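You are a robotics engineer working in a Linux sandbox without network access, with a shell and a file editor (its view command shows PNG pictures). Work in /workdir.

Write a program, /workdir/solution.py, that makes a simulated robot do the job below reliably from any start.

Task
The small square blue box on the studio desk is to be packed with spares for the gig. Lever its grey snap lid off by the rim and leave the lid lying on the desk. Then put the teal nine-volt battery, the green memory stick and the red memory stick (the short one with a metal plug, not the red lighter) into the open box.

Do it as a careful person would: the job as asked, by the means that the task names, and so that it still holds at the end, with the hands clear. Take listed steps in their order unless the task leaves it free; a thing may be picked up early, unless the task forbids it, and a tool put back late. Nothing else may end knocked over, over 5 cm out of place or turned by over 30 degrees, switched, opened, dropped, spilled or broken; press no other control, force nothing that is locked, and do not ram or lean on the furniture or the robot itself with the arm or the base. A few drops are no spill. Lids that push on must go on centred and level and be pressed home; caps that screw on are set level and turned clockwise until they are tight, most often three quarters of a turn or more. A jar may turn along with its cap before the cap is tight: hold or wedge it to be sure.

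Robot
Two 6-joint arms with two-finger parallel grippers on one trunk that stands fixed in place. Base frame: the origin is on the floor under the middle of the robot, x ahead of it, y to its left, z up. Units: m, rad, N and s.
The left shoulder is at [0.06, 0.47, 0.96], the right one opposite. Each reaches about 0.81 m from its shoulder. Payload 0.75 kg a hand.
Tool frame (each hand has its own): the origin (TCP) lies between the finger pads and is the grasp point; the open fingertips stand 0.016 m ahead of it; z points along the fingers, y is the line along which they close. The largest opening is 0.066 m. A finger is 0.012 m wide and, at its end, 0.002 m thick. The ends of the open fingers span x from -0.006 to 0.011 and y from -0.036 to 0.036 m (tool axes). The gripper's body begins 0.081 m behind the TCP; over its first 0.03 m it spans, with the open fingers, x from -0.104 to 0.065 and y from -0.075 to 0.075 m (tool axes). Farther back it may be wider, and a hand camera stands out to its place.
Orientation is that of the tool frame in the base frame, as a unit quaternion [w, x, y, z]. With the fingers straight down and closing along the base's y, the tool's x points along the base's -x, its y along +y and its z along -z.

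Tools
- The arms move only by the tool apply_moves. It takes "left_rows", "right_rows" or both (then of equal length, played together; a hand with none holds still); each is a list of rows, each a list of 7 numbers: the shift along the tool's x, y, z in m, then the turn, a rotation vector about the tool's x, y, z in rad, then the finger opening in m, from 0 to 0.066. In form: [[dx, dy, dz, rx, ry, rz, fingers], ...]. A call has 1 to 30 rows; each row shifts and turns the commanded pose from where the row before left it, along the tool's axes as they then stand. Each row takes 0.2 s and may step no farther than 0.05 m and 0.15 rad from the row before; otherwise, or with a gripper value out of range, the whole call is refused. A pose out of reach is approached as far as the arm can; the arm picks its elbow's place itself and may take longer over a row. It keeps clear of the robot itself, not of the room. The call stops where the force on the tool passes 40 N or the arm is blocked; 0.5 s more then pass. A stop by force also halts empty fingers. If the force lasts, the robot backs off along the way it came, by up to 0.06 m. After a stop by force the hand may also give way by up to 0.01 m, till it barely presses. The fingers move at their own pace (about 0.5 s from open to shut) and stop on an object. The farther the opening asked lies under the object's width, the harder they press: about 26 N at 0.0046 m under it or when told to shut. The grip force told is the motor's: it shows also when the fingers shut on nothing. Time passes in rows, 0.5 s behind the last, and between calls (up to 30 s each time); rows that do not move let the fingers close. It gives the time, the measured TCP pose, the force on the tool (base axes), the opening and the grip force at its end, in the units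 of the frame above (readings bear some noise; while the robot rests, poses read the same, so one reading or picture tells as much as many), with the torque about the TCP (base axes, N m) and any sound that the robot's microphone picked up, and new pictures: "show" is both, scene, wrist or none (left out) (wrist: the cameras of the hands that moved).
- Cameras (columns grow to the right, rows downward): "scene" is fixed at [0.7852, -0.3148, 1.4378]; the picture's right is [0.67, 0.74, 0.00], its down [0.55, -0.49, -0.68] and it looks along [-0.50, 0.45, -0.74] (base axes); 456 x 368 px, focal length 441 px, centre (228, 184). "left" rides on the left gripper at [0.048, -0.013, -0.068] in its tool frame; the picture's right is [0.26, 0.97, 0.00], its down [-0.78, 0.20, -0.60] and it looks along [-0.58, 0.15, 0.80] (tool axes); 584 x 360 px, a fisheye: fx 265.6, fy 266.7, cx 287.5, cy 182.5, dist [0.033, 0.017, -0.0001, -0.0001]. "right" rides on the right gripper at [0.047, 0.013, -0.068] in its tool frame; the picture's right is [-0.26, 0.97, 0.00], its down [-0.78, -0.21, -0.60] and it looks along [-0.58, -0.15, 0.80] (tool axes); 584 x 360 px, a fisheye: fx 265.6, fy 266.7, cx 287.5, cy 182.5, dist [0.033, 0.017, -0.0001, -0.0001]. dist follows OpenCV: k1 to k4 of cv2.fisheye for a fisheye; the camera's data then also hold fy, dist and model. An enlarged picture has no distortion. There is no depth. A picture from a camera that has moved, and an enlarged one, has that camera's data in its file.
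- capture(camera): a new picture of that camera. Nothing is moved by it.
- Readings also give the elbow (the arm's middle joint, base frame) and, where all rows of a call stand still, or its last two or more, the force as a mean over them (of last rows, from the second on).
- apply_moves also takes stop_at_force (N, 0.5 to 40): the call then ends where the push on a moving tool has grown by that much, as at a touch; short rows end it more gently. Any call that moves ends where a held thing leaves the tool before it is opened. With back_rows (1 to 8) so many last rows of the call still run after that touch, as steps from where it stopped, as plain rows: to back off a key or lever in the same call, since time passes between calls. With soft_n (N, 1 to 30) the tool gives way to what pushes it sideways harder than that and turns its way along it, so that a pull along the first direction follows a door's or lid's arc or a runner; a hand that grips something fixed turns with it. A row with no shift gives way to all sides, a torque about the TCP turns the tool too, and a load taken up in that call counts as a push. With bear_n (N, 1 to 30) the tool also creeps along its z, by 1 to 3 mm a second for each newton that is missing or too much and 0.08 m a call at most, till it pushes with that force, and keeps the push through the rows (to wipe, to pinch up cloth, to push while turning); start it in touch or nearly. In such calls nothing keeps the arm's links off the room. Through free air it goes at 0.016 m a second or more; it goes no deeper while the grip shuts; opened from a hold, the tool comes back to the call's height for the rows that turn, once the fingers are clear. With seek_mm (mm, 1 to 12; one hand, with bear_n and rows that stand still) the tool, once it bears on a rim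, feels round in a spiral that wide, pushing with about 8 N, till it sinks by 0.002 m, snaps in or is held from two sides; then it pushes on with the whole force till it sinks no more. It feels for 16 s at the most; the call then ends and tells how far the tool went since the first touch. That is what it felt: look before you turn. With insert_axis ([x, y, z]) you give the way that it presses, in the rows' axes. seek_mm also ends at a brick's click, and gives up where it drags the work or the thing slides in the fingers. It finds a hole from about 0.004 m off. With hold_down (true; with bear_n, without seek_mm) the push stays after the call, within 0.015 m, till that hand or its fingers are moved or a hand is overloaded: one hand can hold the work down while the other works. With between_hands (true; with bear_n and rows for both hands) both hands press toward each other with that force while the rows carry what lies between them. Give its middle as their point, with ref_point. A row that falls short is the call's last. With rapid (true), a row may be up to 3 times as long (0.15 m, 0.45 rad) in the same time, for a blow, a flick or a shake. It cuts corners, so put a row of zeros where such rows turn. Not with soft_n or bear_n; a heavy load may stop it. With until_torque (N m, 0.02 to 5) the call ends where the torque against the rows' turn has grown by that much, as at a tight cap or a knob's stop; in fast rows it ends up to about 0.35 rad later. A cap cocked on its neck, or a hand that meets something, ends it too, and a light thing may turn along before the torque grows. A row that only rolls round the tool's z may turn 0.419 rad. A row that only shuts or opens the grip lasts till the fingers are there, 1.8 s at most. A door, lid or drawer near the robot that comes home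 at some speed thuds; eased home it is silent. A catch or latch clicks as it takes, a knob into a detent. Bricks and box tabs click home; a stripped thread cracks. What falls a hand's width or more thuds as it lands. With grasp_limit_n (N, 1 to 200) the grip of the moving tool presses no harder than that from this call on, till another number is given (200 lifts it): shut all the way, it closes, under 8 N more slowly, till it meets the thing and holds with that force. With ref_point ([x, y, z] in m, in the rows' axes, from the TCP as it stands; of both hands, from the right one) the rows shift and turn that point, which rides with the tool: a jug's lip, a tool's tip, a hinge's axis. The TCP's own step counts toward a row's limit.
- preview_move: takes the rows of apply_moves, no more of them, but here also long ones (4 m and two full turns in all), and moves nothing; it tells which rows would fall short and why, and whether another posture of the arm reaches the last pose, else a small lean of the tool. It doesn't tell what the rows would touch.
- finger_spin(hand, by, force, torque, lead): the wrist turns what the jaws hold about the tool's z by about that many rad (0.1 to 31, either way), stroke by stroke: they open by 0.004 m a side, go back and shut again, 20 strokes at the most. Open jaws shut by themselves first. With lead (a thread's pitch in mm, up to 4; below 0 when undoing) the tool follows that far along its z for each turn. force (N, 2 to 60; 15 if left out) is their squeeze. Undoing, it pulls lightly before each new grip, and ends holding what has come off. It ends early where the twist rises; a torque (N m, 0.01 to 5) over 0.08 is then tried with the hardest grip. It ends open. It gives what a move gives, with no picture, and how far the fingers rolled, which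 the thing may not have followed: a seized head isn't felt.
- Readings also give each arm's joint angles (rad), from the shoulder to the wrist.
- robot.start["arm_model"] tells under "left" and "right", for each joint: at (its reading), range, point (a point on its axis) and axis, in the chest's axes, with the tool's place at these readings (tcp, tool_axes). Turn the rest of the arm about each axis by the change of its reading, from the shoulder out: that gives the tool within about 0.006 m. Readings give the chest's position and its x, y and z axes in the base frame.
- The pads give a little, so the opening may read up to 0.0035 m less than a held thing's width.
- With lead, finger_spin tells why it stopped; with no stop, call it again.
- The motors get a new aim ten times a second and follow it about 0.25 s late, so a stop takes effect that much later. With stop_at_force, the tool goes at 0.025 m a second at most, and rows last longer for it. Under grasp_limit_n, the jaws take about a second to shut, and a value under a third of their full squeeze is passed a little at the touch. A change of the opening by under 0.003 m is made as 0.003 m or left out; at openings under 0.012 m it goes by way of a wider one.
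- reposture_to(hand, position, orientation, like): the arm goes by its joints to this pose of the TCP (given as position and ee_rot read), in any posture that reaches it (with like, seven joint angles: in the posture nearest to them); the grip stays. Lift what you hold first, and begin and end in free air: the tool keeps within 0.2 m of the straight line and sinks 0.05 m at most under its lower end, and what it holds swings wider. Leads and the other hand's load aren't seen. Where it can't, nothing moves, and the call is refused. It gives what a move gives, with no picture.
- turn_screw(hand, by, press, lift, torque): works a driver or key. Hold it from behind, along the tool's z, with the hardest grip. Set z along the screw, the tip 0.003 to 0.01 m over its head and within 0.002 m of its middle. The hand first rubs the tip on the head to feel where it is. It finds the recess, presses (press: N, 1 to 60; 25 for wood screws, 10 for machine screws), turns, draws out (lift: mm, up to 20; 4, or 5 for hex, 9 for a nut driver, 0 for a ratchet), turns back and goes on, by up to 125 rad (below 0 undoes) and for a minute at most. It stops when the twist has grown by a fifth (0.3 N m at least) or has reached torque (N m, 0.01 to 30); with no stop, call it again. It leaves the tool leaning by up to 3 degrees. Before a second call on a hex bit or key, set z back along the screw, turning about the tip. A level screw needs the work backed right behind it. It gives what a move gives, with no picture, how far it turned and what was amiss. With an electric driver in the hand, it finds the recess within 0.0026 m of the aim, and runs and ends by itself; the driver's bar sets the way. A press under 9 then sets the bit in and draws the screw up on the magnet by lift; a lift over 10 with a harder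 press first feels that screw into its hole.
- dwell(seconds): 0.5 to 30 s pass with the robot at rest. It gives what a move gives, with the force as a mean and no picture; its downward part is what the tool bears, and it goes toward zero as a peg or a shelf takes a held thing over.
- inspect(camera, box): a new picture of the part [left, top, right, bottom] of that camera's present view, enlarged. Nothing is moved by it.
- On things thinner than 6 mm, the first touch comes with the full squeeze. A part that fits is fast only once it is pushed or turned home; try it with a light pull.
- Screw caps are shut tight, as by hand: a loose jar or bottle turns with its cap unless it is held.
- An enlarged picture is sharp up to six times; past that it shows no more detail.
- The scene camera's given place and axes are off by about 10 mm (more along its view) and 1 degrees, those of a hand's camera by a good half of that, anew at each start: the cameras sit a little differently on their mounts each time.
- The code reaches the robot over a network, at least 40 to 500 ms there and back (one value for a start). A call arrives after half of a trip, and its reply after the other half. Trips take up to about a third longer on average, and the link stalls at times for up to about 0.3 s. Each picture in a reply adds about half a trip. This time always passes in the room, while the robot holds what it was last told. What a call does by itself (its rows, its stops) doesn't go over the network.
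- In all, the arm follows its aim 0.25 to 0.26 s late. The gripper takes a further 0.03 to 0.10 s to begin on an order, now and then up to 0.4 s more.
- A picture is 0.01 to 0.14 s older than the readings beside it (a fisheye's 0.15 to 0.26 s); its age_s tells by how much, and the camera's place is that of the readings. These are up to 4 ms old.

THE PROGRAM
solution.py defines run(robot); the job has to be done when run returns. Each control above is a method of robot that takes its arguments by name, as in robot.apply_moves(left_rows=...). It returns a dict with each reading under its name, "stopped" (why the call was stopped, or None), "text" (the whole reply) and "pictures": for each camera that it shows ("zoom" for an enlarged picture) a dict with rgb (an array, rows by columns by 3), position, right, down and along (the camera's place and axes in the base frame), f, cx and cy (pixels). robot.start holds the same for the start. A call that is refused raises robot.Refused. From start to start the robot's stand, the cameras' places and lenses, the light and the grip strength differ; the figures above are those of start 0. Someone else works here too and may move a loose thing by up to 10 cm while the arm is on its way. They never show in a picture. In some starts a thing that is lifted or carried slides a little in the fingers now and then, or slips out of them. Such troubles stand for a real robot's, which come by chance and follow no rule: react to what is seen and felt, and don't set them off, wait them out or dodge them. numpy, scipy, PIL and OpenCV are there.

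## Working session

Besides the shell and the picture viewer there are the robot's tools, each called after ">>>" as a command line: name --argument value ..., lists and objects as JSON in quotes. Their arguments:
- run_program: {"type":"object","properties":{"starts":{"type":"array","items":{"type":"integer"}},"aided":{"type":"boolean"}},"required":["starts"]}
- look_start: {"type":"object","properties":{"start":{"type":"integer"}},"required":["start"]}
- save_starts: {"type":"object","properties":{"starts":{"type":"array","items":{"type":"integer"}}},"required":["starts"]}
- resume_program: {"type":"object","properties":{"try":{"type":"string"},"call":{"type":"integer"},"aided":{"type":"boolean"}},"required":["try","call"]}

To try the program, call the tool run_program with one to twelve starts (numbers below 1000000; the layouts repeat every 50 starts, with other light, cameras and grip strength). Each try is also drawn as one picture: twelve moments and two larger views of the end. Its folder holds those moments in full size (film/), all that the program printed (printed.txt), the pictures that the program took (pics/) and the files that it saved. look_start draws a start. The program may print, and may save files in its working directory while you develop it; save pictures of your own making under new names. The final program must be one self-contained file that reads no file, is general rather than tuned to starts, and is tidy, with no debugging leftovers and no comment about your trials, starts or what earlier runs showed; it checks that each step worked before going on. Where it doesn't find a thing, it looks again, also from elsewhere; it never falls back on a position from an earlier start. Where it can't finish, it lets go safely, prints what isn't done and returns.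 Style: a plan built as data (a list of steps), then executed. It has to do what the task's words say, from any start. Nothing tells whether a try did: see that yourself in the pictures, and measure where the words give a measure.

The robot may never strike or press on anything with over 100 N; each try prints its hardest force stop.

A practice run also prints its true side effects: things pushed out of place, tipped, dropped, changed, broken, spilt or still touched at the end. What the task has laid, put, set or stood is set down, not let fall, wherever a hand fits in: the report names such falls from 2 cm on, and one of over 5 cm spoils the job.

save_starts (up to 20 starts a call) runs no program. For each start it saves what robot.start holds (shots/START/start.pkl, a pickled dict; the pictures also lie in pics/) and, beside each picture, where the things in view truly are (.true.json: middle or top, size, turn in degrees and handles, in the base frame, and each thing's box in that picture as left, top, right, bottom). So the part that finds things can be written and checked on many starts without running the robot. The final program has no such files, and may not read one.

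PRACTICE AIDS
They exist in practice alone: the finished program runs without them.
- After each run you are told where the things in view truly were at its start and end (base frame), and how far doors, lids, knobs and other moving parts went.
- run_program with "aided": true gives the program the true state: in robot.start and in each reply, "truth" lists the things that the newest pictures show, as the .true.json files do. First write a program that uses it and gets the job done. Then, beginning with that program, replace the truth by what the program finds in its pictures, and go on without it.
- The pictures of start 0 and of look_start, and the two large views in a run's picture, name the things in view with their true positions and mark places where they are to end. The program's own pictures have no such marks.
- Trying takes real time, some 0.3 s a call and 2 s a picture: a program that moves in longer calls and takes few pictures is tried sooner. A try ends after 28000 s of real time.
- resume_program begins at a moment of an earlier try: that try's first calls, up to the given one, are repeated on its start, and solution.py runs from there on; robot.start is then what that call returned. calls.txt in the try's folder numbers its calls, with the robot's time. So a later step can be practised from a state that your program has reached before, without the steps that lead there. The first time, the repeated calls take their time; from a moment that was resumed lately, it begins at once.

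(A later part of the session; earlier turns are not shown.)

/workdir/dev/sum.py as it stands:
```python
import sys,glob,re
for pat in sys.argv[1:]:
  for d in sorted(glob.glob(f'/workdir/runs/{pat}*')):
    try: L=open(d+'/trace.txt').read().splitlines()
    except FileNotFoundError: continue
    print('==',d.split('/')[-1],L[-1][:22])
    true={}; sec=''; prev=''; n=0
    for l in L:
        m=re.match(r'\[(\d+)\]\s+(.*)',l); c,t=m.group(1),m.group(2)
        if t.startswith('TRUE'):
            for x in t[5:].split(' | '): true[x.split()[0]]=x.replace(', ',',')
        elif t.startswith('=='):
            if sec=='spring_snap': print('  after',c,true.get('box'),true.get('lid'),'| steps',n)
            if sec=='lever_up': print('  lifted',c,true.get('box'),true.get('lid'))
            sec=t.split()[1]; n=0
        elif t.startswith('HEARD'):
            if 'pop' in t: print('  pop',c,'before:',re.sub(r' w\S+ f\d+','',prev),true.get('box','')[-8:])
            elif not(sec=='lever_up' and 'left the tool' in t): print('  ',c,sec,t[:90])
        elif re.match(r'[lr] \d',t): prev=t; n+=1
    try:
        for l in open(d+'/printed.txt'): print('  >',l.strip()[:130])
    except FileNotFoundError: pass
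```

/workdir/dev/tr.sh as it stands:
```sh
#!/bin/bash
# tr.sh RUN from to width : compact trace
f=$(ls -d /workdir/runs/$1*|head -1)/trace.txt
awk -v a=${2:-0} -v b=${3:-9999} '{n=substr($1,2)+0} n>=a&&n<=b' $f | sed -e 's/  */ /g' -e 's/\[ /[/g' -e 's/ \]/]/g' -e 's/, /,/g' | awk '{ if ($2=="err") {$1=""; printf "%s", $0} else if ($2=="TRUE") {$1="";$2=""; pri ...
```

```bash
cd /workdir; python3 dev/sum.py 052 | grep -v '  >' | cut -c1-110; dev/tr.sh 052_start25 11 60 130 | grep -v -e wide | head -90
```

```text
== 052_start18 [158] cpu 31.842654019
  pop 24 before: l 495,117,819 lag -3,12,-21 r 493,41,826 lag 8,-9,-8  y-88 t8
  after 24 box [489,73,771] y-89 t0 lid [488,94,810] y-93 t10 | steps 12
  lifted 29 box [492,86,771] y-86 t0 lid [492,94,840] y-91 t41
== 052_start19 [185] cpu 40.547111105
  pop 21 before: l 496,164,821 lag -1,8,-14 r 497,80,829 lag 5,-9,-12  y-90 t2
  after 22 box [489,124,771] y-89 t0 lid [488,143,808] y-92 t6 | steps 10
  lifted 27 box [488,132,771] y-96 t0 lid [491,142,841] y-104 t40
== 052_start20 [106] cpu 24.147477495
  pop 21 before: l 382,107,816 lag -0,7,-8 r 393,39,823 lag 1,-9,-23  y-90 t0
  after 28 box [394,73,771] y-88 t0 lid [391,96,807] y-91 t17 | steps 16
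  lifted 33 box [395,80,771] y-93 t0 lid [397,91,845] y-99 t39
== 052_start21 [158] cpu 36.246654633
  pop 21 before: l 442,166,816 lag -2,8,-14 r 448,83,824 lag 3,-9,-22  y-91 t2
  after 22 box [464,130,771] y-60 t0 lid [466,134,807] y-104 t6 | steps 10
  lifted 27 box [465,141,771] y-56 t0 lid [472,134,842] y-102 t32
== 052_start22 [94] cpu 23.079593315
  pop 23 before: l 438,64,814 lag 0,10,-15 r 450,-15,828 lag -0,-11,-22  y-90 t2
  after 23 box [438,22,771] y-89 t0 lid [438,37,808] y-90 t8 | steps 11
  lifted 29 box [438,25,771] y-88 t0 lid [442,27,845] y-90 t31
== 052_start23 [153] cpu 33.812300812
  pop 22 before: l 454,117,825 lag 1,9,-17 r 444,34,822 lag 2,-8,-15  y-91 t2
  after 22 box [437,73,771] y-89 t0 lid [437,88,807] y-92 t6 | steps 10
  lifted 27 box [439,75,771] y-88 t0 lid [440,79,829] y-91 t32
== 052_start24 [108] cpu 25.03922875
  pop 22 before: l 497,121,818 lag -2,11,-21 r 504,33,828 lag 6,-8,2  y-89 t4
  after 22 box [491,75,771] y-88 t0 lid [493,90,807] y-93 t6 | steps 10
  lifted 27 box [488,78,771] y-95 t0 lid [492,86,836] y-112 t40
   66 pick HEARD None stopped in row 6 (left hand): the held thing left the tool; the commanded pose 
   76 pick HEARD None stopped in row 4 (left hand): the force on the tool passed its limit at 40 N (t
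   81 pick HEARD None stopped in row 4 (left hand): the force on the tool passed its limit at 40 N (t
   86 pick HEARD None stopped in row 4 (left hand): the force on the tool passed its limit at 40 N (t
   91 pick HEARD None stopped in row 4 (left hand): the force on the tool passed its limit at 40 N (t
   96 pick HEARD None stopped in row 4 (left hand): the force on the tool passed its limit at 40 N (t
   101 pick HEARD None stopped in row 4 (left hand): the force on the tool passed its limit at 40 N (t
   106 pick HEARD None stopped in row 4 (left hand): the force on the tool passed its limit at 40 N (t
== 052_start25 [69] cpu 49.1028893460
  pop 23 before: l 509,177,827 lag -1,12,-16 r 490,90,824 lag 6,-9,-2  y-90 t8
   28 spring_snap HEARD None stopped in row 2 (right hand): the force on the tool passed its limit at 40 N (
  after 28 box [500,133,777] y-87 t10 lid [500,140,810] y-97 t10 | steps 16
  after 48 box [525,133,771] y-78 t0 lid [525,133,805] y-127 t2 | steps 9
  lifted 53 box [528,125,771] y-77 t0 lid [529,116,803] y-146 t0
== 052_start26 [225] cpu 98.81474624
  pop 21 before: l 391,117,815 lag 0,8,-6 r 388,41,817 lag 2,-9,-24  y-90 t3
  after 32 box [393,84,783] y-89 t25 lid [392,99,813] y-91 t23 | steps 20
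  after 83 box [388,87,771] y-91 t0 lid [390,105,808] y-93 t5 | steps 10
  lifted 88 box [388,90,771] y-91 t0 lid [391,96,837] y-93 t31
   124 pick HEARD None stopped in row 1 (right hand): the force on the tool passed its limit at 40 N (
   176 pick HEARD None stopped in row 1 (right hand): the force on the tool passed its limit at 40 N (
   193 pick HEARD None stopped in row 1 (right hand): the force on the tool passed its limit at 40 N (
== 052_start27 [161] cpu 44.674897454
  pop 19 before: l 453,173,821 lag 1,6,-12 r 461,75,831 lag 1,-7,-12  y-90 t1
  after 21 box [441,125,771] y-89 t0 lid [439,144,807] y-99 t12 | steps 9
  lifted 26 box [442,136,771] y-95 t0 lid [444,141,840] y-113 t41
   48 pick HEARD None stopped in row 8 (right hand): the held thing left the tool; the commanded pose
== 052_start28 [109] cpu 29.55674825
  pop 24 before: l 455,70,825 lag 1,11,-11 r 459,-16,832 lag 1,-12,-19  y-89 t4
  after 29 box [446,28,771] y-88 t0 lid [444,44,811] y-92 t1 | steps 17
  lifted 34 box [447,31,771] y-92 t0 lid [447,36,839] y-104 t40
== 052_start29 [158] cpu 29.295797491
  pop 22 before: l 437,113,816 lag -3,11,-18 r 446,38,822 lag 3,-8,-19  y-90 t2
  after 23 box [440,74,771] y-89 t0 lid [444,92,809] y-95 t8 | steps 11
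  lifted 28 box [442,89,771] y-86 t0 lid [448,93,841] y-92 t40

[11] l 510,187,829 lag -1,-1,4 w45.1 f0 r 488,80,822 lag -0,-2,3 w17.9 f0 err 2,-2,0 -1,0,-1
 v011_016 SHUT_BOX near e0.85 c0.86 s0.91 at 509,139,758 yaw4 lean0 d -1,-0,-0
 v011_017 SHUT_BOX near e0.95 c0.96 s0.76 at 491,132,745 yaw-1 lean0 d 0,-0,-1
  T  box [491,131,771] y-90 t0 | lid [491,131,803] y-90 t0
[12] l 509,178,823 lag -1,1,5 w45.1 f0 r 490,86,814 lag 2,-1,9 w18.4 f1 err 1,-1,1 1,0,4
 v012_018 SHUT_BOX near e0.86 c0.84 s0.88 at 509,140,758 yaw4 lean0 d -0,1,-0
 v012_019 SHUT_BOX near e0.90 c0.95 s0.71 at 492,132,746 yaw-1 lean0 d 1,0,0
[12] == spring_snap 
[13] l 507,178,822 lag -2,2,-5 w45.1 f0 r 490,86,814 lag 2,-2,1 w18.6 f1
  T  box [490,131,771] y-90 t0 | lid [490,131,803] y-90 t0
[14] l 506,177,821 lag -3,2,-13 w45.1 f0 r 489,86,814 lag 2,-3,-3 w18.4 f1
[15] l 505,177,821 lag -4,3,-16 w45.1 f0 r 489,86,814 lag 3,-5,-7 w18.4 f1
  T  lid [489,131,803] y-90 t0
[16] l 505,177,823 lag -5,4,-18 w45.1 f0 r 489,86,814 lag 3,-6,-11 w18.6 f2
  T  box [488,131,771] y-90 t0 | lid [488,131,803] y-90 t0
[17] l 505,176,824 lag -5,5,-18 w45.1 f1 r 488,86,814 lag 2,-8,-14 w18.4 f2
  T  box [488,131,771] y-91 t0 | lid [488,131,803] y-91 t0
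[18] l 506,176,826 lag -4,6,-18 w45.3 f0 r 487,86,814 lag 1,-9,-18 w18.4 f1
  T  box [488,130,772] y-91 t2 | lid [488,131,804] y-91 t2
[19] l 507,176,826 lag -4,7,-17 w45.3 f1 r 487,87,817 lag 1,-9,-18 w18.4 f1
  T  box [491,130,775] y-91 t7 | lid [491,133,807] y-91 t7
[20] l 508,177,826 lag -3,9,-17 w45.8 f2 r 489,89,822 lag 4,-8,-10 w18.4 f1
  T  box [491,130,775] y-90 t7 | lid [491,134,807] y-90 t7
[21] l 508,177,826 lag -3,10,-17 w45.5 f2 r 490,89,823 lag 4,-9,-7 w18.4 f1
  T  box [492,129,776] y-90 t8 | lid [492,134,808] y-90 t8
[22] l 509,177,827 lag -1,12,-16 w45.8 f2 r 490,90,824 lag 6,-9,-2 w18.4 f1
[23] HEARD pop None
  T  box [494,129,776] y-89 t8 | lid [494,135,809] y-95 t8
[23] l 509,176,827 lag -1,12,-16 w45.8 f2 r 491,91,824 lag 8,-10,0 w18.6 f1
  T  box [495,129,776] y-88 t8 | lid [495,135,809] y-94 t8
[24] l 509,177,827 lag -0,13,-15 w46.0 f3 r 493,91,824 lag 12,-13,1 w18.6 f1
  T  box [496,130,776] y-88 t9 | lid [496,136,809] y-94 t9
[25] l 510,177,827 lag 1,13,-16 w46.2 f4 r 494,92,825 lag 14,-15,1 w18.6 f2
  T  box [497,131,776] y-88 t9 | lid [497,138,809] y-94 t9
[26] l 511,178,827 lag 2,14,-15 w46.5 f4 r 495,93,826 lag 18,-16,2 w18.6 f2
  T  box [497,132,777] y-88 t10 | lid [497,139,810] y-94 t9
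[27] l 511,179,827 lag 3,15,-16 w46.5 f4 r 495,94,826 lag 21,-18,2 w18.6 f2
[28] HEARD None stopped in row 2 (right hand): the force on the tool passed its limit at 40 N (the readings are from after the sto
  T  box [500,133,777] y-87 t10 | lid [500,140,810] y-97 t10
[28] STOP stopped in row 2 (right hand): the force on the tool passed its limit at 40 N (the readings are from after the stop); th
[28] l 512,181,826 lag 0,0,0 w45.3 f1 r 496,95,827 lag 0,0,0 w18.2 f1
[28] == recover
  T  box [500,135,771] y-88 t0 | lid [501,135,804] y-99 t0
[29] l 512,181,826 lag -0,-1,0 w45.1 f0 r 497,94,827 lag 1,-1,-0 w40.0 f0
[30] l 509,215,836 lag -1,-4,-9 w45.1 f0 r 474,68,838 lag -2,-2,-17 w40.0 f0 err 1,-3,2 -1,0,3
[31] l 511,216,884 lag -3,-1,-12 w45.1 f0 err 2,0,3
[32] r 472,69,886 lag -4,-3,-21 w40.0 f0 err -2,1,5
[32] == survey left
[33] r 300,-302,991 lag 1,3,-3 w40.0 f0 err 0,-2,0
[34] l 410,164,955 lag -3,2,-0 w60.0 f0 err -2,1,-2
 v034_020 SHUT_BOX near e0.73 c0.95 s0.94 at 492,133,750 yaw-6 lean2 d -0,0,4
 v035_021 SHUT_BOX near e0.80 c0.85 s1.00 at 506,114,730 yaw-6 lean1 d 8,-21,-22
[35] == close_in 
[36] l 512,222,892 lag -1,0,3 w45.1 f0 r 485,53,893 lag -0,-4,5 w18.2 f0 err 3,1,3 -2,-1,4
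 v036_023 SHUT_BOX near e0.49 c0.96 s0.93 at 524,143,764 yaw-0 lean5 d 26,8,12
 v036_026 SHUT_BOX near e0.70 c0.88 s0.83 at 499,136,746 yaw-10 lean3 d 1,0,-6
[37] l 523,206,853 lag -3,0,2 w45.1 f0 r 491,69,849 lag -0,-3,8 w18.2 f0 err -3,-1,-1 -2,-1,3
 v037_027 SHUT_BOX near e0.71 c0.91 s0.95 at 518,141,760 yaw-4 lean0 d 0,0,-1
 v037_028 SHUT_BOX near e0.65 c0.77 s0.79 at 506,134,747 yaw-10 lean0 d -0,-1,-0
[38] l 526,188,832 lag -1,0,4 w45.1 f0 r 494,86,823 lag 2,1,4 w18.2 f0 err 1,-2,1 -0,3,-1
 v038_031 SHUT_BOX near e0.66 c0.90 s0.91 at 518,141,760 yaw-4 lean0 d -0,0,0
 v038_032 SHUT_BOX near e0.71 c0.81 s0.77 at 506,134,747 yaw-10 lean0 d 1,-0,0
  T  box [501,135,771] y-88 t0 | lid [501,135,805] y-99 t1
[39] l 522,182,823 lag 2,2,6 w45.1 f0 r 495,89,815 lag 2,-1,9 w18.4 f1 err -1,1,-1 -0,0,3
 v039_035 SHUT_BOX near e0.61 c0.83 s0.86 at 517,143,760 yaw-4 lean1 d -1,2,-0
 v039_038 SHUT_BOX near e0.65 c0.76 s0.72 at 505,136,747 yaw-10 lean1 d -0,1,0
[39] == spring_snap 
  T  box [501,136,771] y-88 t0 | lid [501,136,805] y-99 t1
[40] l 521,181,821 lag 1,2,-5 w45.1 f0 r 495,90,815 lag 3,-1,5 w18.4 f0
  T  lid [501,136,805] y-99 t2
[41] l 519,181,820 lag -1,3,-14 w45.1 f0 r 495,90,815 lag 3,-3,1 w18.6 f2
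  T  box [501,135,771] y-89 t0 | lid [501,136,804] y-102 t0
[42] l 518,180,820 lag -2,3,-16 w45.1 f0 r 495,90,816 lag 3,-4,-2 w18.2 f0
  T  box [509,134,771] y-90 t0 | lid [509,134,804] y-115 t0
[43] l 518,178,823 lag -3,3,-17 w45.1 f0 r 494,92,819 lag 2,-3,-0 w18.2 f0
  T  box [514,134,771] y-88 t0 | lid [515,134,805] y-121 t0
[44] l 518,178,824 lag -3,4,-17 w45.1 f0 r 495,95,822 lag 3,-2,6 w18.2 f0
  T  box [519,134,771] y-83 t0 | lid [519,134,805] y-116 t1
[45] l 517,177,825 lag -4,4,-18 w45.1 f0 r 496,96,820 lag 3,-2,6 w18.2 f1
  T  box [521,134,771] y-81 t0 | lid [521,134,805] y-119 t2
[46] l 517,176,825 lag -5,5,-19 w45.1 f0 r 496,98,816 lag 4,-1,6 w18.2 f0
  T  box [523,134,771] y-79 t0 | lid [524,134,806] y-121 t4
[47] l 518,176,827 lag -4,4,-17 w45.1 f0 r 495,100,817 lag 3,-2,6 w18.2 f0
  T  box [525,133,771] y-78 t0 | lid [525,133,805] y-127 t2
[48] l 518,175,828 lag -5,3,-16 w45.1 f0 r 494,103,817 lag 2,-2,7 w18.2 f0
[48] == lever_up
  T  lid [526,133,805] y-128 t2
[49] r 495,104,846 lag -0,-6,-23 w18.2 f0 err 1,1,9
  T  lid [526,132,805] y-129 t3
```

```bash
cd /workdir && ls && cat src/a_vision.py
```

```text
__pycache__
build.sh
dev
pics
runs
shots
solution.py
src
start0
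viz
"""Lever the lid off the blue box, lay it on the desk and pack the spares into the box.

Things are found by fitting block models to the pictures. Each hand works from what its own
camera sees, close to the target, since the joint readings alone are not exact enough.
"""
from collections import Counter, namedtuple
from itertools import product

import cv2
import numpy as np
from scipy.optimize import least_squares
from scipy.spatial.transform import Rotation

# ---------------------------------------------------------------- geometry

UP = np.array([0.0, 0.0, 1.0])


def unit(v):
    v = np.asarray(v, float)
    return v / (np.linalg.norm(v, axis=-1, keepdims=True) + 1e-12)


def ramp(x, zero, one):
    return np.clip((x - zero) / (one - zero), 0, 1)


def turn(rotvec):
    return Rotation.from_rotvec(rotvec).as_matrix()


def yawed(degrees):
    return turn(np.radians(degrees) * UP)


def pose(rotation=None, position=(0, 0, 0)):
    T = np.eye(4)
    T[:3, :3] = np.eye(3) if rotation is None else rotation
    T[:3, 3] = position
    return T


def inverse(T):
    return pose(T[:3, :3].T, -T[:3, :3].T @ T[:3, 3])


def carry(T, points):
    return np.asarray(points) @ T[:3, :3].T + T[:3, 3]


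def shifted(T, by):
    return pose(T[:3, :3], T[:3, 3] + by)


def nudged(T, x):
    """T shifted by x[:3] and turned about its own origin by the rotation vector x[3:]."""
    return pose(turn(x[3:]) @ T[:3, :3], T[:3, 3] + x[:3])


def twist(A, B):
    """The nudge that takes A to B."""
    return np.r_[B[:3, 3] - A[:3, 3], Rotation.from_matrix(B[:3, :3] @ A[:3, :3].T).as_rotvec()]


def heading(T):
    return np.degrees(np.arctan2(T[1, 0], T[0, 0]))


def lean(T):
    return np.degrees(np.arccos(np.clip(T[2, 2], -1, 1)))


def upright(T):
    return pose(yawed(heading(T)), T[:3, 3])


def apart(A, B):
    return np.linalg.norm(A[:3, 3] - B[:3, 3])


def wrapped(degrees, period=360):
    return (degrees + period / 2) % period - period / 2


def grid(*axes):
    return np.stack(np.meshgrid(*axes, indexing="ij"), -1)


def cuboid(low, high):
    """A convex solid as (normals, offsets) of its bounding planes."""
    return np.vstack([np.eye(3), -np.eye(3)]), np.r_[high, -np.asarray(low, float)]


def moved_solid(T, solid):
    normals = solid[0] @ T[:3, :3].T
    return normals, solid[1] + normals @ T[:3, 3]


def ray_hits(eye, rays, solid):
    normals, offsets = solid
    rate = rays @ normals.T
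    t = (offsets - normals @ eye) / np.where(abs(rate) < 1e-9, 1e-9, rate)
    return np.where(rate < 0, t, 0).max(-1) < np.where(rate >= 0, t, np.inf).min(-1)


# ---------------------------------------------------------------- the things

# How well a pixel suits a colour, from log(R/G), log(G/B) and its brightness.
COLOURS = {
    "teal": lambda a, b, v: ramp(a, 0.3, -0.2) * ramp(abs(b), 0.25, 0.12) * ramp(v, 20, 45),
    "green": lambda a, b, v: ramp(a, 0.25, -0.05) * ramp(b, 0.12, 0.3),
    "red": lambda a, b, v: ramp(a * (1 + 1.5 * ramp(v, 140, 210)), 0.45, 1.35) * ramp(abs(b), 0.45, 0.25) * ramp(v, 15, 30),
    "metal": lambda a, b, v: ramp(abs(a - 0.2), 0.75, 0.4) * ramp(b, 0.25, 0.1),
    "grey": lambda a, b, v: ramp(abs(a - 0.42), 0.5, 0.25) * ramp(abs(b - 0.15), 0.24, 0.1),
    "blue": lambda a, b, v: ramp(b + 0.25 * a, 0.02, -0.14) * ramp(v, 130, 90),
}


class Shape:
    """Coloured blocks (low corner, high corner, colour; in mm) as points on their edges and faces.

    The origin is the middle of the underside. The first block gives the telling colour.
    A busy shape has print or inner edges that must not be taken for its outline.
    """

    def __init__(self, *blocks, rounding=0.0, busy=False):
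        self.rounding, self.busy = rounding / 1000, busy
        self.colours = [colour for _, _, colour in blocks]
        self.blocks = [(np.array(low) / 1000, np.array(high) / 1000) for low, high, _ in blocks]
        self.size = np.max([b[1] for b in self.blocks], 0) - np.min([b[0] for b in self.blocks], 0)
        self.middle = self.size[2] / 2 * UP
        self.corners = np.vstack([grid(*zip(*block)).reshape(-1, 3) for block in self.blocks])
        spacing, axes, edges, faces = self.size[0] / 15, np.eye(3), [], []
        for k, (low, high) in enumerate(self.blocks):
            mid, half = (low + high) / 2, np.diag(high - low) / 2
            for i, j, m in ((0, 1, 2), (1, 2, 0), (2, 0, 1)):
                along = self._steps(2 * half[i, i] / spacing)
                for s, t in grid((-1, 1), (-1, 1)).reshape(-1, 2):
                    edges += [(k, mid + s * half[j] + t * half[m] + u * half[i], axes[i], s * axes[j], t * axes[m])
                              for u in along]
                across = grid(self._steps(half[j, j] / spacing / 1.3), self._steps(half[m, m] / spacing / 1.3))
                faces += [(k, mid + s * half[i] + 0.9 * (u * half[j] + v * half[m]), s * axes[i])
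                          for s in (-1, 1) for u, v in across.reshape(-1, 2)]
        edges = [e for e in edges if not self._covered(e[0], e[1])]
        faces = [f for f in faces if not self._covered(f[0], f[1])]
        self.edge_block, self.edge, self.edge_way, self.edge_side_a, self.edge_side_b = map(np.array, zip(*edges))
        self.face_block, self.face, self.face_normal = map(np.array, zip(*faces))

    @staticmethod
    def _steps(count):
        count = int(round(count))
        return (2 * np.arange(count) + 1) / max(count, 1) - 1

    def _covered(self, own, point):
        return any(k != own and (point > low - 1e-5).all() and (point < high + 1e-5).all()
                   for k, (low, high) in enumerate(self.blocks))

    def solids(self, T, margin=0.0):
        return [moved_solid(T, cuboid(low - margin, high + margin)) for low, high in self.blocks]

    def edges_facing(self, eye):
        """Which edge points show from these eyes, and which of them lie on the first block's outline."""
        view = unit(eye[..., None, :] - self.edge)
        a, b = (view * self.edge_side_a).sum(-1), (view * self.edge_side_b).sum(-1)
        return (a * b < 0) | (np.minimum(a, b) > 0.25), (a * b < 0) & (self.edge_block == 0)

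    def overrun(self, view, pixels, normals, gap):
        """How surely the shape's own colour goes on to both sides of these edge pixels."""
        if not self.busy:
            return 0.0
        sides = [view.sample(view.colour[self.colours[0]], pixels + side * gap * normals) for side in (-1, 1)]
        return ramp(np.minimum(*sides), 0.6, 0.9)

    def rounded_edges(self, eye):
        """Where the edge points appear from this eye, as the edges are not sharp."""
        diagonal = self.edge_side_a + self.edge_side_b
        tangent = unit(np.cross(self.edge_way, eye - self.edge))
        outward = (tangent * diagonal).sum(1, keepdims=True)
        return self.edge + self.rounding * (np.where(abs(outward) > 1, tangent * np.sign(outward), unit(diagonal))
                                            - diagonal)


def stick(colour):
    return Shape(((-26, -9, 0), (14, 9, 8), colour), ((14, -6, 1.7), (26, 6, 6.3), "metal"), rounding=1.5)


SHUT_BOX = Shape(((-35, -35, 0), (35, 35, 42), "blue"), ((-36, -36, 42), (36, 36, 64), "grey"))
OPEN_BOX = Shape(((-35, -35, 0), (35, 35, 42), "blue"), ((-33, -33, 42), (33, 33, 42.1), "blue"), busy=True)
LID = Shape(((-36, -36, 0), (36, 36, 22), "grey"))
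BATTERY = Shape(((-22.5, -13, 0), (22.5, 13, 17), "teal"), busy=True)
BATTERY_ON_EDGE = Shape(((-22.5, -8.5, 0), (22.5, 8.5, 26), "teal"), busy=True)
GREEN_STICK, RED_STICK = stick("green"), stick("red")

# ---------------------------------------------------------------- the gripper

TIP_Z, TIP_BACK, TIP_FRONT = 0.016, -0.0025, 0.0078
TIP = np.array([(TIP_BACK + TIP_FRONT) / 2, 0, TIP_Z])
FLARE_FRONT, FLARE_BACK, FLARE_OUT, FLARE_IN = 0.198, 0.347, 0.436, 0.09


def finger_solids(opening, margin=0.0015):
    solids = []
    for s in (-1, 1):
        normals = np.array([[0, -s, -FLARE_IN], [0, s, FLARE_OUT], [1, 0, FLARE_FRONT],
                            [-1, 0, FLARE_BACK], [0, 0, 1]])
        offsets = np.array([-opening / 2, opening / 2 + 0.0005, TIP_FRONT, -TIP_BACK, 0])
        near, far = sorted([s * (opening / 2 + 0.002), s * (opening / 2 + 0.036)])
        solids += [(normals, offsets + normals[:, 2] * TIP_Z + margin),
                   cuboid([-0.03, near, -0.09], [0.022, far, -0.034])]
    return solids


def finger_outline(opening, eye):
    """Points and directions along those edges of the fingertips that the hand's camera sees."""
    lines = []
    for s in (-1, 1):
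        front, back = (np.array([x, opening / 2 - 0.0001, TIP_Z]) for x in (TIP_FRONT, TIP_BACK))
        outer, inner = np.array([FLARE_FRONT, FLARE_OUT, -1]), np.array([-FLARE_BACK, FLARE_IN, -1])
        ridge = front + [0, 0.0003, 0]
        own = [(ridge + 0.002 * outer, ridge + 0.025 * outer, 14)]
        if s * eye[1] < opening / 2 - 0.008:
            own += [(0.85 * front + 0.15 * back, 0.15 * front + 0.85 * back, 8),
                    (back + 0.002 * inner, back + 0.035 * inner, 14)]
        lines += [(p * [1, s, 1], q * [1, s, 1], n) for p, q, n in own]
    return (np.vstack([np.linspace(p, q, n) for p, q, n in lines]),
            np.vstack([np.tile(unit(q - p), (n, 1)) for p, q, n in lines]))


# ---------------------------------------------------------------- pictures

class View:
    """A picture, its lens, the camera's pose and a mask of what is not hidden in it."""

    def __init__(self, picture):
        rgb = np.asarray(picture["rgb"], np.float32)
        self.size = np.array(rgb.shape[1::-1])
        self.focal = np.array([picture["f"], picture.get("fy", picture["f"])], float)
        self.centre = np.array([picture["cx"], picture["cy"]], float)
        self.fisheye = np.array(picture["dist"], float) if picture.get("model") == "fisheye" else None
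        u, _, v = np.linalg.svd(np.array([picture["right"], picture["down"], picture["along"]], float).T)
        self.pose = pose(u @ v, picture["position"])
        self.tone = cv2.GaussianBlur(np.sqrt(rgb + 4), (0, 0), 0.7)
        smooth = cv2.GaussianBlur(rgb, (0, 0), 1.0)
        r, g, b = np.log(smooth + 8).transpose(2, 0, 1)
        self.hue = (r - g, g - b, smooth.mean(2))
        self.colour = {name: suits(*self.hue).astype(np.float32) for name, suits in COLOURS.items()}
        self.clear = np.zeros(rgb.shape[:2], np.float32)
        self.clear[3:-3, 3:-3] = 1
        if self.fisheye is not None:
            self.clear *= np.linalg.norm((self._pixels(1) - self.centre) / self.focal, axis=-1) < 1.13

    def _pixels(self, stride):
        return grid(*(np.arange((stride - 1) / 2, n, stride) for n in self.size)).transpose(1, 0, 2)

    def _bent(self, angle):
        return 1 + sum(k * angle ** (2 * i + 2) for i, k in enumerate(self.fisheye) if abs(k) > 1e-3)

    def hide(self, solids):
        """Masks out solids, given in the base frame."""
        rays = self.rays(self._pixels(2)) @ self.pose[:3, :3].T
        hidden = np.any([ray_hits(self.pose[:3, 3], rays, solid) for solid in solids], 0)
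        self.clear *= 1 - cv2.resize(hidden.astype(np.uint8), tuple(self.size), interpolation=cv2.INTER_NEAREST)

    def project(self, points):
        """Pixels of points given in the camera's frame."""
        if self.fisheye is None:
            return self.centre + self.focal * points[..., :2] / np.maximum(points[..., 2:], 1e-4)
        radius = np.hypot(points[..., :1], points[..., 1:2]) + 1e-12
        angle = np.arctan2(radius, points[..., 2:])
        return self.centre + self.focal * points[..., :2] * (angle * self._bent(angle) / radius)

    def pixels_of(self, points):
        """Pixels of points given in the base frame."""
        return self.project(carry(inverse(self.pose), points))

    def rays(self, pixels):
        q = (pixels - self.centre) / self.focal
        if self.fisheye is None:
            return unit(np.concatenate([q, np.ones_like(q[..., :1])], -1))
        angle = radius = np.linalg.norm(q, axis=-1, keepdims=True) + 1e-12
        for _ in range(6):
            angle = radius / self._bent(angle)
        return np.concatenate([q / radius * np.sin(angle), np.cos(angle)], -1)

    @staticmethod
    def sample(image, pixels):
        flat = np.asarray(pixels, np.float32).reshape(-1, 2)
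        padded = np.concatenate([flat, np.zeros((-len(flat) % 1024, 2), np.float32)]).reshape(-1, 1024, 2)
        values = cv2.remap(image, padded, None, cv2.INTER_LINEAR, borderMode=cv2.BORDER_REPLICATE)
        return values.reshape((-1,) + image.shape[2:])[:len(flat)].reshape(pixels.shape[:-1] + image.shape[2:])

    def edge_pixels(self, points, ways):
        """Pixels of edge points (camera's frame), and the edges' normals in the picture."""
        pixels = self.project(points)
        along = unit(self.project(points + 1e-4 * ways) - pixels)
        return pixels, along[..., ::-1] * [-1, 1]

    def step_across(self, pixels, normals, gap):
        a, b = self.sample(self.tone, pixels + gap * normals), self.sample(self.tone, pixels - gap * normals)
        return np.linalg.norm(a - b, axis=-1)

    def nearest_edges(self, pixels, normals, reach):
        """Where the likeliest edge lies along each normal, and how strong it is."""
        s = np.arange(-reach - 1.5, reach + 1.51, 0.5)
        line = pixels[:, None] + s[None, :, None] * normals[:, None]
        along = normals[:, None, ::-1] * [1, -1]
        profile = sum(self.sample(self.tone, line + side * along) for side in (-1.5, 0, 1.5)) / 3
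        slope, s = np.linalg.norm(profile[:, 4:] - profile[:, :-4], axis=2), s[2:-2]
        peak = (slope[:, 1:-1] >= slope[:, :-2]) & (slope[:, 1:-1] >= slope[:, 2:])
        best = (peak * np.sqrt(slope[:, 1:-1]) * np.exp(-0.5 * (s[1:-1] / reach) ** 2)).argmax(1) + 1
        before, at, after = (slope[np.arange(len(best)), best + k] for k in (-1, 0, 1))
        offset = s[best] + np.clip(0.25 * (before - after) / (before - 2 * at + after - 1e-9), -0.25, 0.25)
        return pixels + offset[:, None] * normals, at * peak.any(1)


def fit_mount(shots, nominal):
    """The camera's pose on the hand, from (view, opening) pairs that show the fingertips."""
    span = np.arange(-0.017, 0.0171, 0.001)
    offsets, rotation, score = grid(span, span, span[::2]).reshape(-1, 3), nominal[:3, :3], 0
    for view, opening in shots:
        points, ways = (a[::2] for a in finger_outline(opening, nominal[:3, 3]))
        pixels, normals = view.edge_pixels((points - nominal[:3, 3] - offsets[:, None]) @ rotation, ways @ rotation)
        score = score + np.sqrt(np.minimum(view.step_across(pixels, normals, 2.0), 5)).mean(1)
    x = np.r_[offsets[np.argmax(score)], 0, 0, 0]
    for reach in (5, 3, 2, 1.5):
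        mount, matches, total = nudged(nominal, x), [], 0
        for view, opening in shots:
            points, ways = finger_outline(opening, mount[:3, 3])
            pixels, normals = view.edge_pixels(carry(inverse(mount), points), ways @ mount[:3, :3])
            found, strength = view.nearest_edges(pixels, normals, reach)
            matches.append((view, *(a[strength > 0.5] for a in (points, found, normals))))
            total += len(points)

        def misses(x):
            back = inverse(nudged(nominal, x))
            return np.concatenate([((view.project(carry(back, p)) - q) * n).sum(1) for view, p, q, n in matches]
                                  + [40 * x[3:]])

        result = least_squares(misses, x, loss="cauchy", f_scale=reach / 4, x_scale=[1e-3] * 3 + [1e-2] * 3)
        x = result.x
    return nudged(nominal, x), (abs(result.fun[:-3]) < 0.7).sum() / total


# ---------------------------------------------------------------- finding things in a picture

Sighting = namedtuple("Sighting", "shape pose edges colour shown")
Spread = namedtuple("Spread", "side height tilt yaw")
CELL = 0.007
WORK_AREA = grid(np.arange(0.2, 0.75, CELL), np.arange(-0.45, 0.45, CELL), [0.0])[:, :, 0]
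IN_REACH = np.hypot(WORK_AREA[..., 0] - 0.06, abs(WORK_AREA[..., 1]) - 0.47) < 0.72


class Poses:
    """Many poses of one shape (rotations, and places of its middle), weighed against one view at once."""

    def __init__(self, view, shape, rotations, middles):
        self.view, self.shape = view, shape
        self.rotations, self.middles = view.pose[:3, :3].T @ rotations, carry(inverse(view.pose), middles)
        self.eyes = shape.middle - (self.middles[:, None] @ self.rotations)[:, 0]

    def _turned(self, vectors):
        return vectors @ self.rotations.transpose(0, 2, 1)

    def _placed(self, points):
        return self._turned(points - self.shape.middle) + self.middles[:, None]

    def colour(self):
        """How well the faces' colours suit, and the share of the shape that is in sight."""
        view, shape = self.view, self.shape
        pixels = view.project(self._placed(shape.face))
        facing = np.maximum((unit(self.eyes[:, None] - shape.face) * shape.face_normal).sum(-1), 0)
        seen, colour = facing * view.sample(view.clear, pixels), 1.0
        for k, name in enumerate(shape.colours):
            own = shape.face_block == k
            suits = (seen[:, own] * view.sample(view.colour[name], pixels[:, own])).sum(1)
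            colour = colour * ((suits + 0.1) / (seen[:, own].sum(1) + 0.2)) ** (0.3 if k else 1)
        return colour, seen.sum(1) / (facing.sum(1) + 1e-9)

    def edges(self, gap):
        """How much the picture changes across the shape's edges."""
        view, shape, some = self.view, self.shape, slice(None, None, 2)
        pixels, normals = view.edge_pixels(self._placed(shape.edge[some]), self._turned(shape.edge_way[some]))
        facing, outline = (mask[:, some] for mask in shape.edges_facing(self.eyes))
        seen = facing * view.sample(view.clear, pixels)
        steps = np.sqrt(np.minimum(view.step_across(pixels, normals, gap) / 4, 1))
        steps = steps - 1.5 * outline * shape.overrun(view, pixels, normals, gap + 2)
        return (seen * steps).sum(1) / (seen.sum(1) + 3)


def anneal(view, shape, guess, spread, rng):
    """A rough pose near the guess, by drawing ever closer around the best poses so far."""
    middle = carry(guess, shape.middle)
    sight = middle - view.pose[:3, 3]
    sigma = np.array([spread.side, spread.side, spread.height, spread.tilt, spread.tilt, spread.yaw])
    ways = np.array([[1, 0, 0], [0, 1, 0], unit(sight) / max(abs(unit(sight)[2]), 0.4)])
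    best = np.zeros((1, 6))
    for scale, count in ((1, 500), (0.5, 250), (0.3, 200), (0.15, 150), (0.08, 120)):
        x = np.vstack([best, best[rng.integers(len(best), size=count)] + scale * rng.normal(size=(count, 6))])
        d = x * sigma
        rotations = turn(d[:, 3:] * [1, 1, 0]) @ turn(d[:, 3:] * UP) @ guess[:3, :3]
        middles = middle + d[:, :3] @ ways
        gap = max(1.3, 0.6 * scale * spread.side * view.focal[0] / np.linalg.norm(sight))
        poses = Poses(view, shape, rotations, middles)
        colour, shown = poses.colour()
        merit = (poses.edges(gap) + 0.6 * colour) * shown ** 0.15 - 0.015 * (x[:, 2:5] ** 2).sum(1)
        order = np.argsort(-merit)[:max(3, int(20 * scale))]
        best, top = x[order], order[0]
    return pose(rotations[top], middles[top] - rotations[top] @ shape.middle), merit[top]


def refine(view, shape, rough, level, spread):
    """Fits the shape's edges to the picture's; its tilt is held loosely to that of `level`."""
    centred, back = rough @ pose(None, shape.middle), inverse(view.pose)
    at = lambda x: nudged(centred, x) @ pose(None, -shape.middle)
    x, matched = np.zeros(6), np.zeros(1)
    for reach in (4, 2.5, 1.5):
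        seen_as = back @ at(x)
        eye = inverse(seen_as)[:3, 3]
        points = shape.rounded_edges(eye)
        pixels, normals = view.edge_pixels(carry(seen_as, points), shape.edge_way @ seen_as[:3, :3].T)
        facing, outline = shape.edges_facing(eye)
        usable = facing & (view.sample(view.clear, pixels) > 0.99)
        if usable.sum() < 12:
            return Sighting(shape, rough, 0.0, 0.0, 0.0)
        points, normals = points[usable], normals[usable]
        found, strength = view.nearest_edges(pixels[usable], normals, reach)
        weight = ramp(strength, 0.25, 1.0)

        def misses(x):
            T = at(x)
            off = ((view.project(carry(back @ T, points)) - found) * normals).sum(1)
            return np.r_[off * weight, 15 * x[:3], 1.2 * (T[:3, 2] - level[:3, 2]) / spread.tilt]

        result = least_squares(misses, x, loss="soft_l1", f_scale=reach / 6, x_scale=[1e-3] * 3 + [1e-2] * 3)
        x, matched = result.x, weight * (abs(result.fun[:-6]) < 0.9 * weight)
        matched = matched - outline[usable] * shape.overrun(view, pixels[usable], normals, 4)
    T = at(x)
    colour, shown = Poses(view, shape, T[None, :3, :3], carry(T, shape.middle)[None]).colour()
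    return Sighting(shape, T, matched.mean(), colour[0], shown[0])


def worth(sighting):
    return sighting.edges * sighting.colour * sighting.shown ** 0.15 if sighting else 0.0


def plausible(sighting):
    """Good enough for a thing that is expected there."""
    return sighting is not None and sighting.edges > 0.55 and sighting.colour > 0.2 and sighting.shown > 0.2


def convincing(sighting):
    return plausible(sighting) and worth(sighting) > 0.42 and sighting.shown > 0.3


def likely_places(view, shape, floor, count=10):
    """Poses on the level `floor` where a patch of the shape's colour and size stands out."""
    places, cells = WORK_AREA + floor * UP, shape.size[0] / CELL
    colour, shown = Poses(view, shape, np.eye(3)[None], places.reshape(-1, 3) + shape.middle).colour()
    suits = (colour * ramp(shown, 0.1, 0.5)).reshape(places.shape[:2])
    tone = (15 * view.sample(view.tone, view.pixels_of(places + 2 * shape.middle))).astype(np.uint8)
    oddness = np.linalg.norm(tone - cv2.medianBlur(tone, 2 * int(0.6 * cells) + 1).astype(float), axis=2)
    oddness = cv2.GaussianBlur(ramp(oddness, 4, 25), (0, 0), cells / 6)
    response = IN_REACH * suits * oddness * (1 + 2 * np.maximum(suits - cv2.GaussianBlur(suits, (0, 0), cells / 2), 0))
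    window = np.ones((2 * int(cells / 3) + 1,) * 2, np.uint8)
    peaks = np.argwhere((response == cv2.dilate(response, window)) & (response > 0.02))
    peaks = peaks[np.argsort(-response[tuple(peaks.T)])][:count]
    return [pose(None, places[i, j]) for i, j in peaks]


def best_sighting(view, shape, guesses, spread):
    rng = np.random.default_rng(0)
    rough = sorted(((*anneal(view, shape, guess, spread, rng), guess) for guess in guesses), key=lambda r: -r[1])
    return max((refine(view, shape, T, guess, spread) for T, _, guess in rough[:3]), key=worth, default=None)
```

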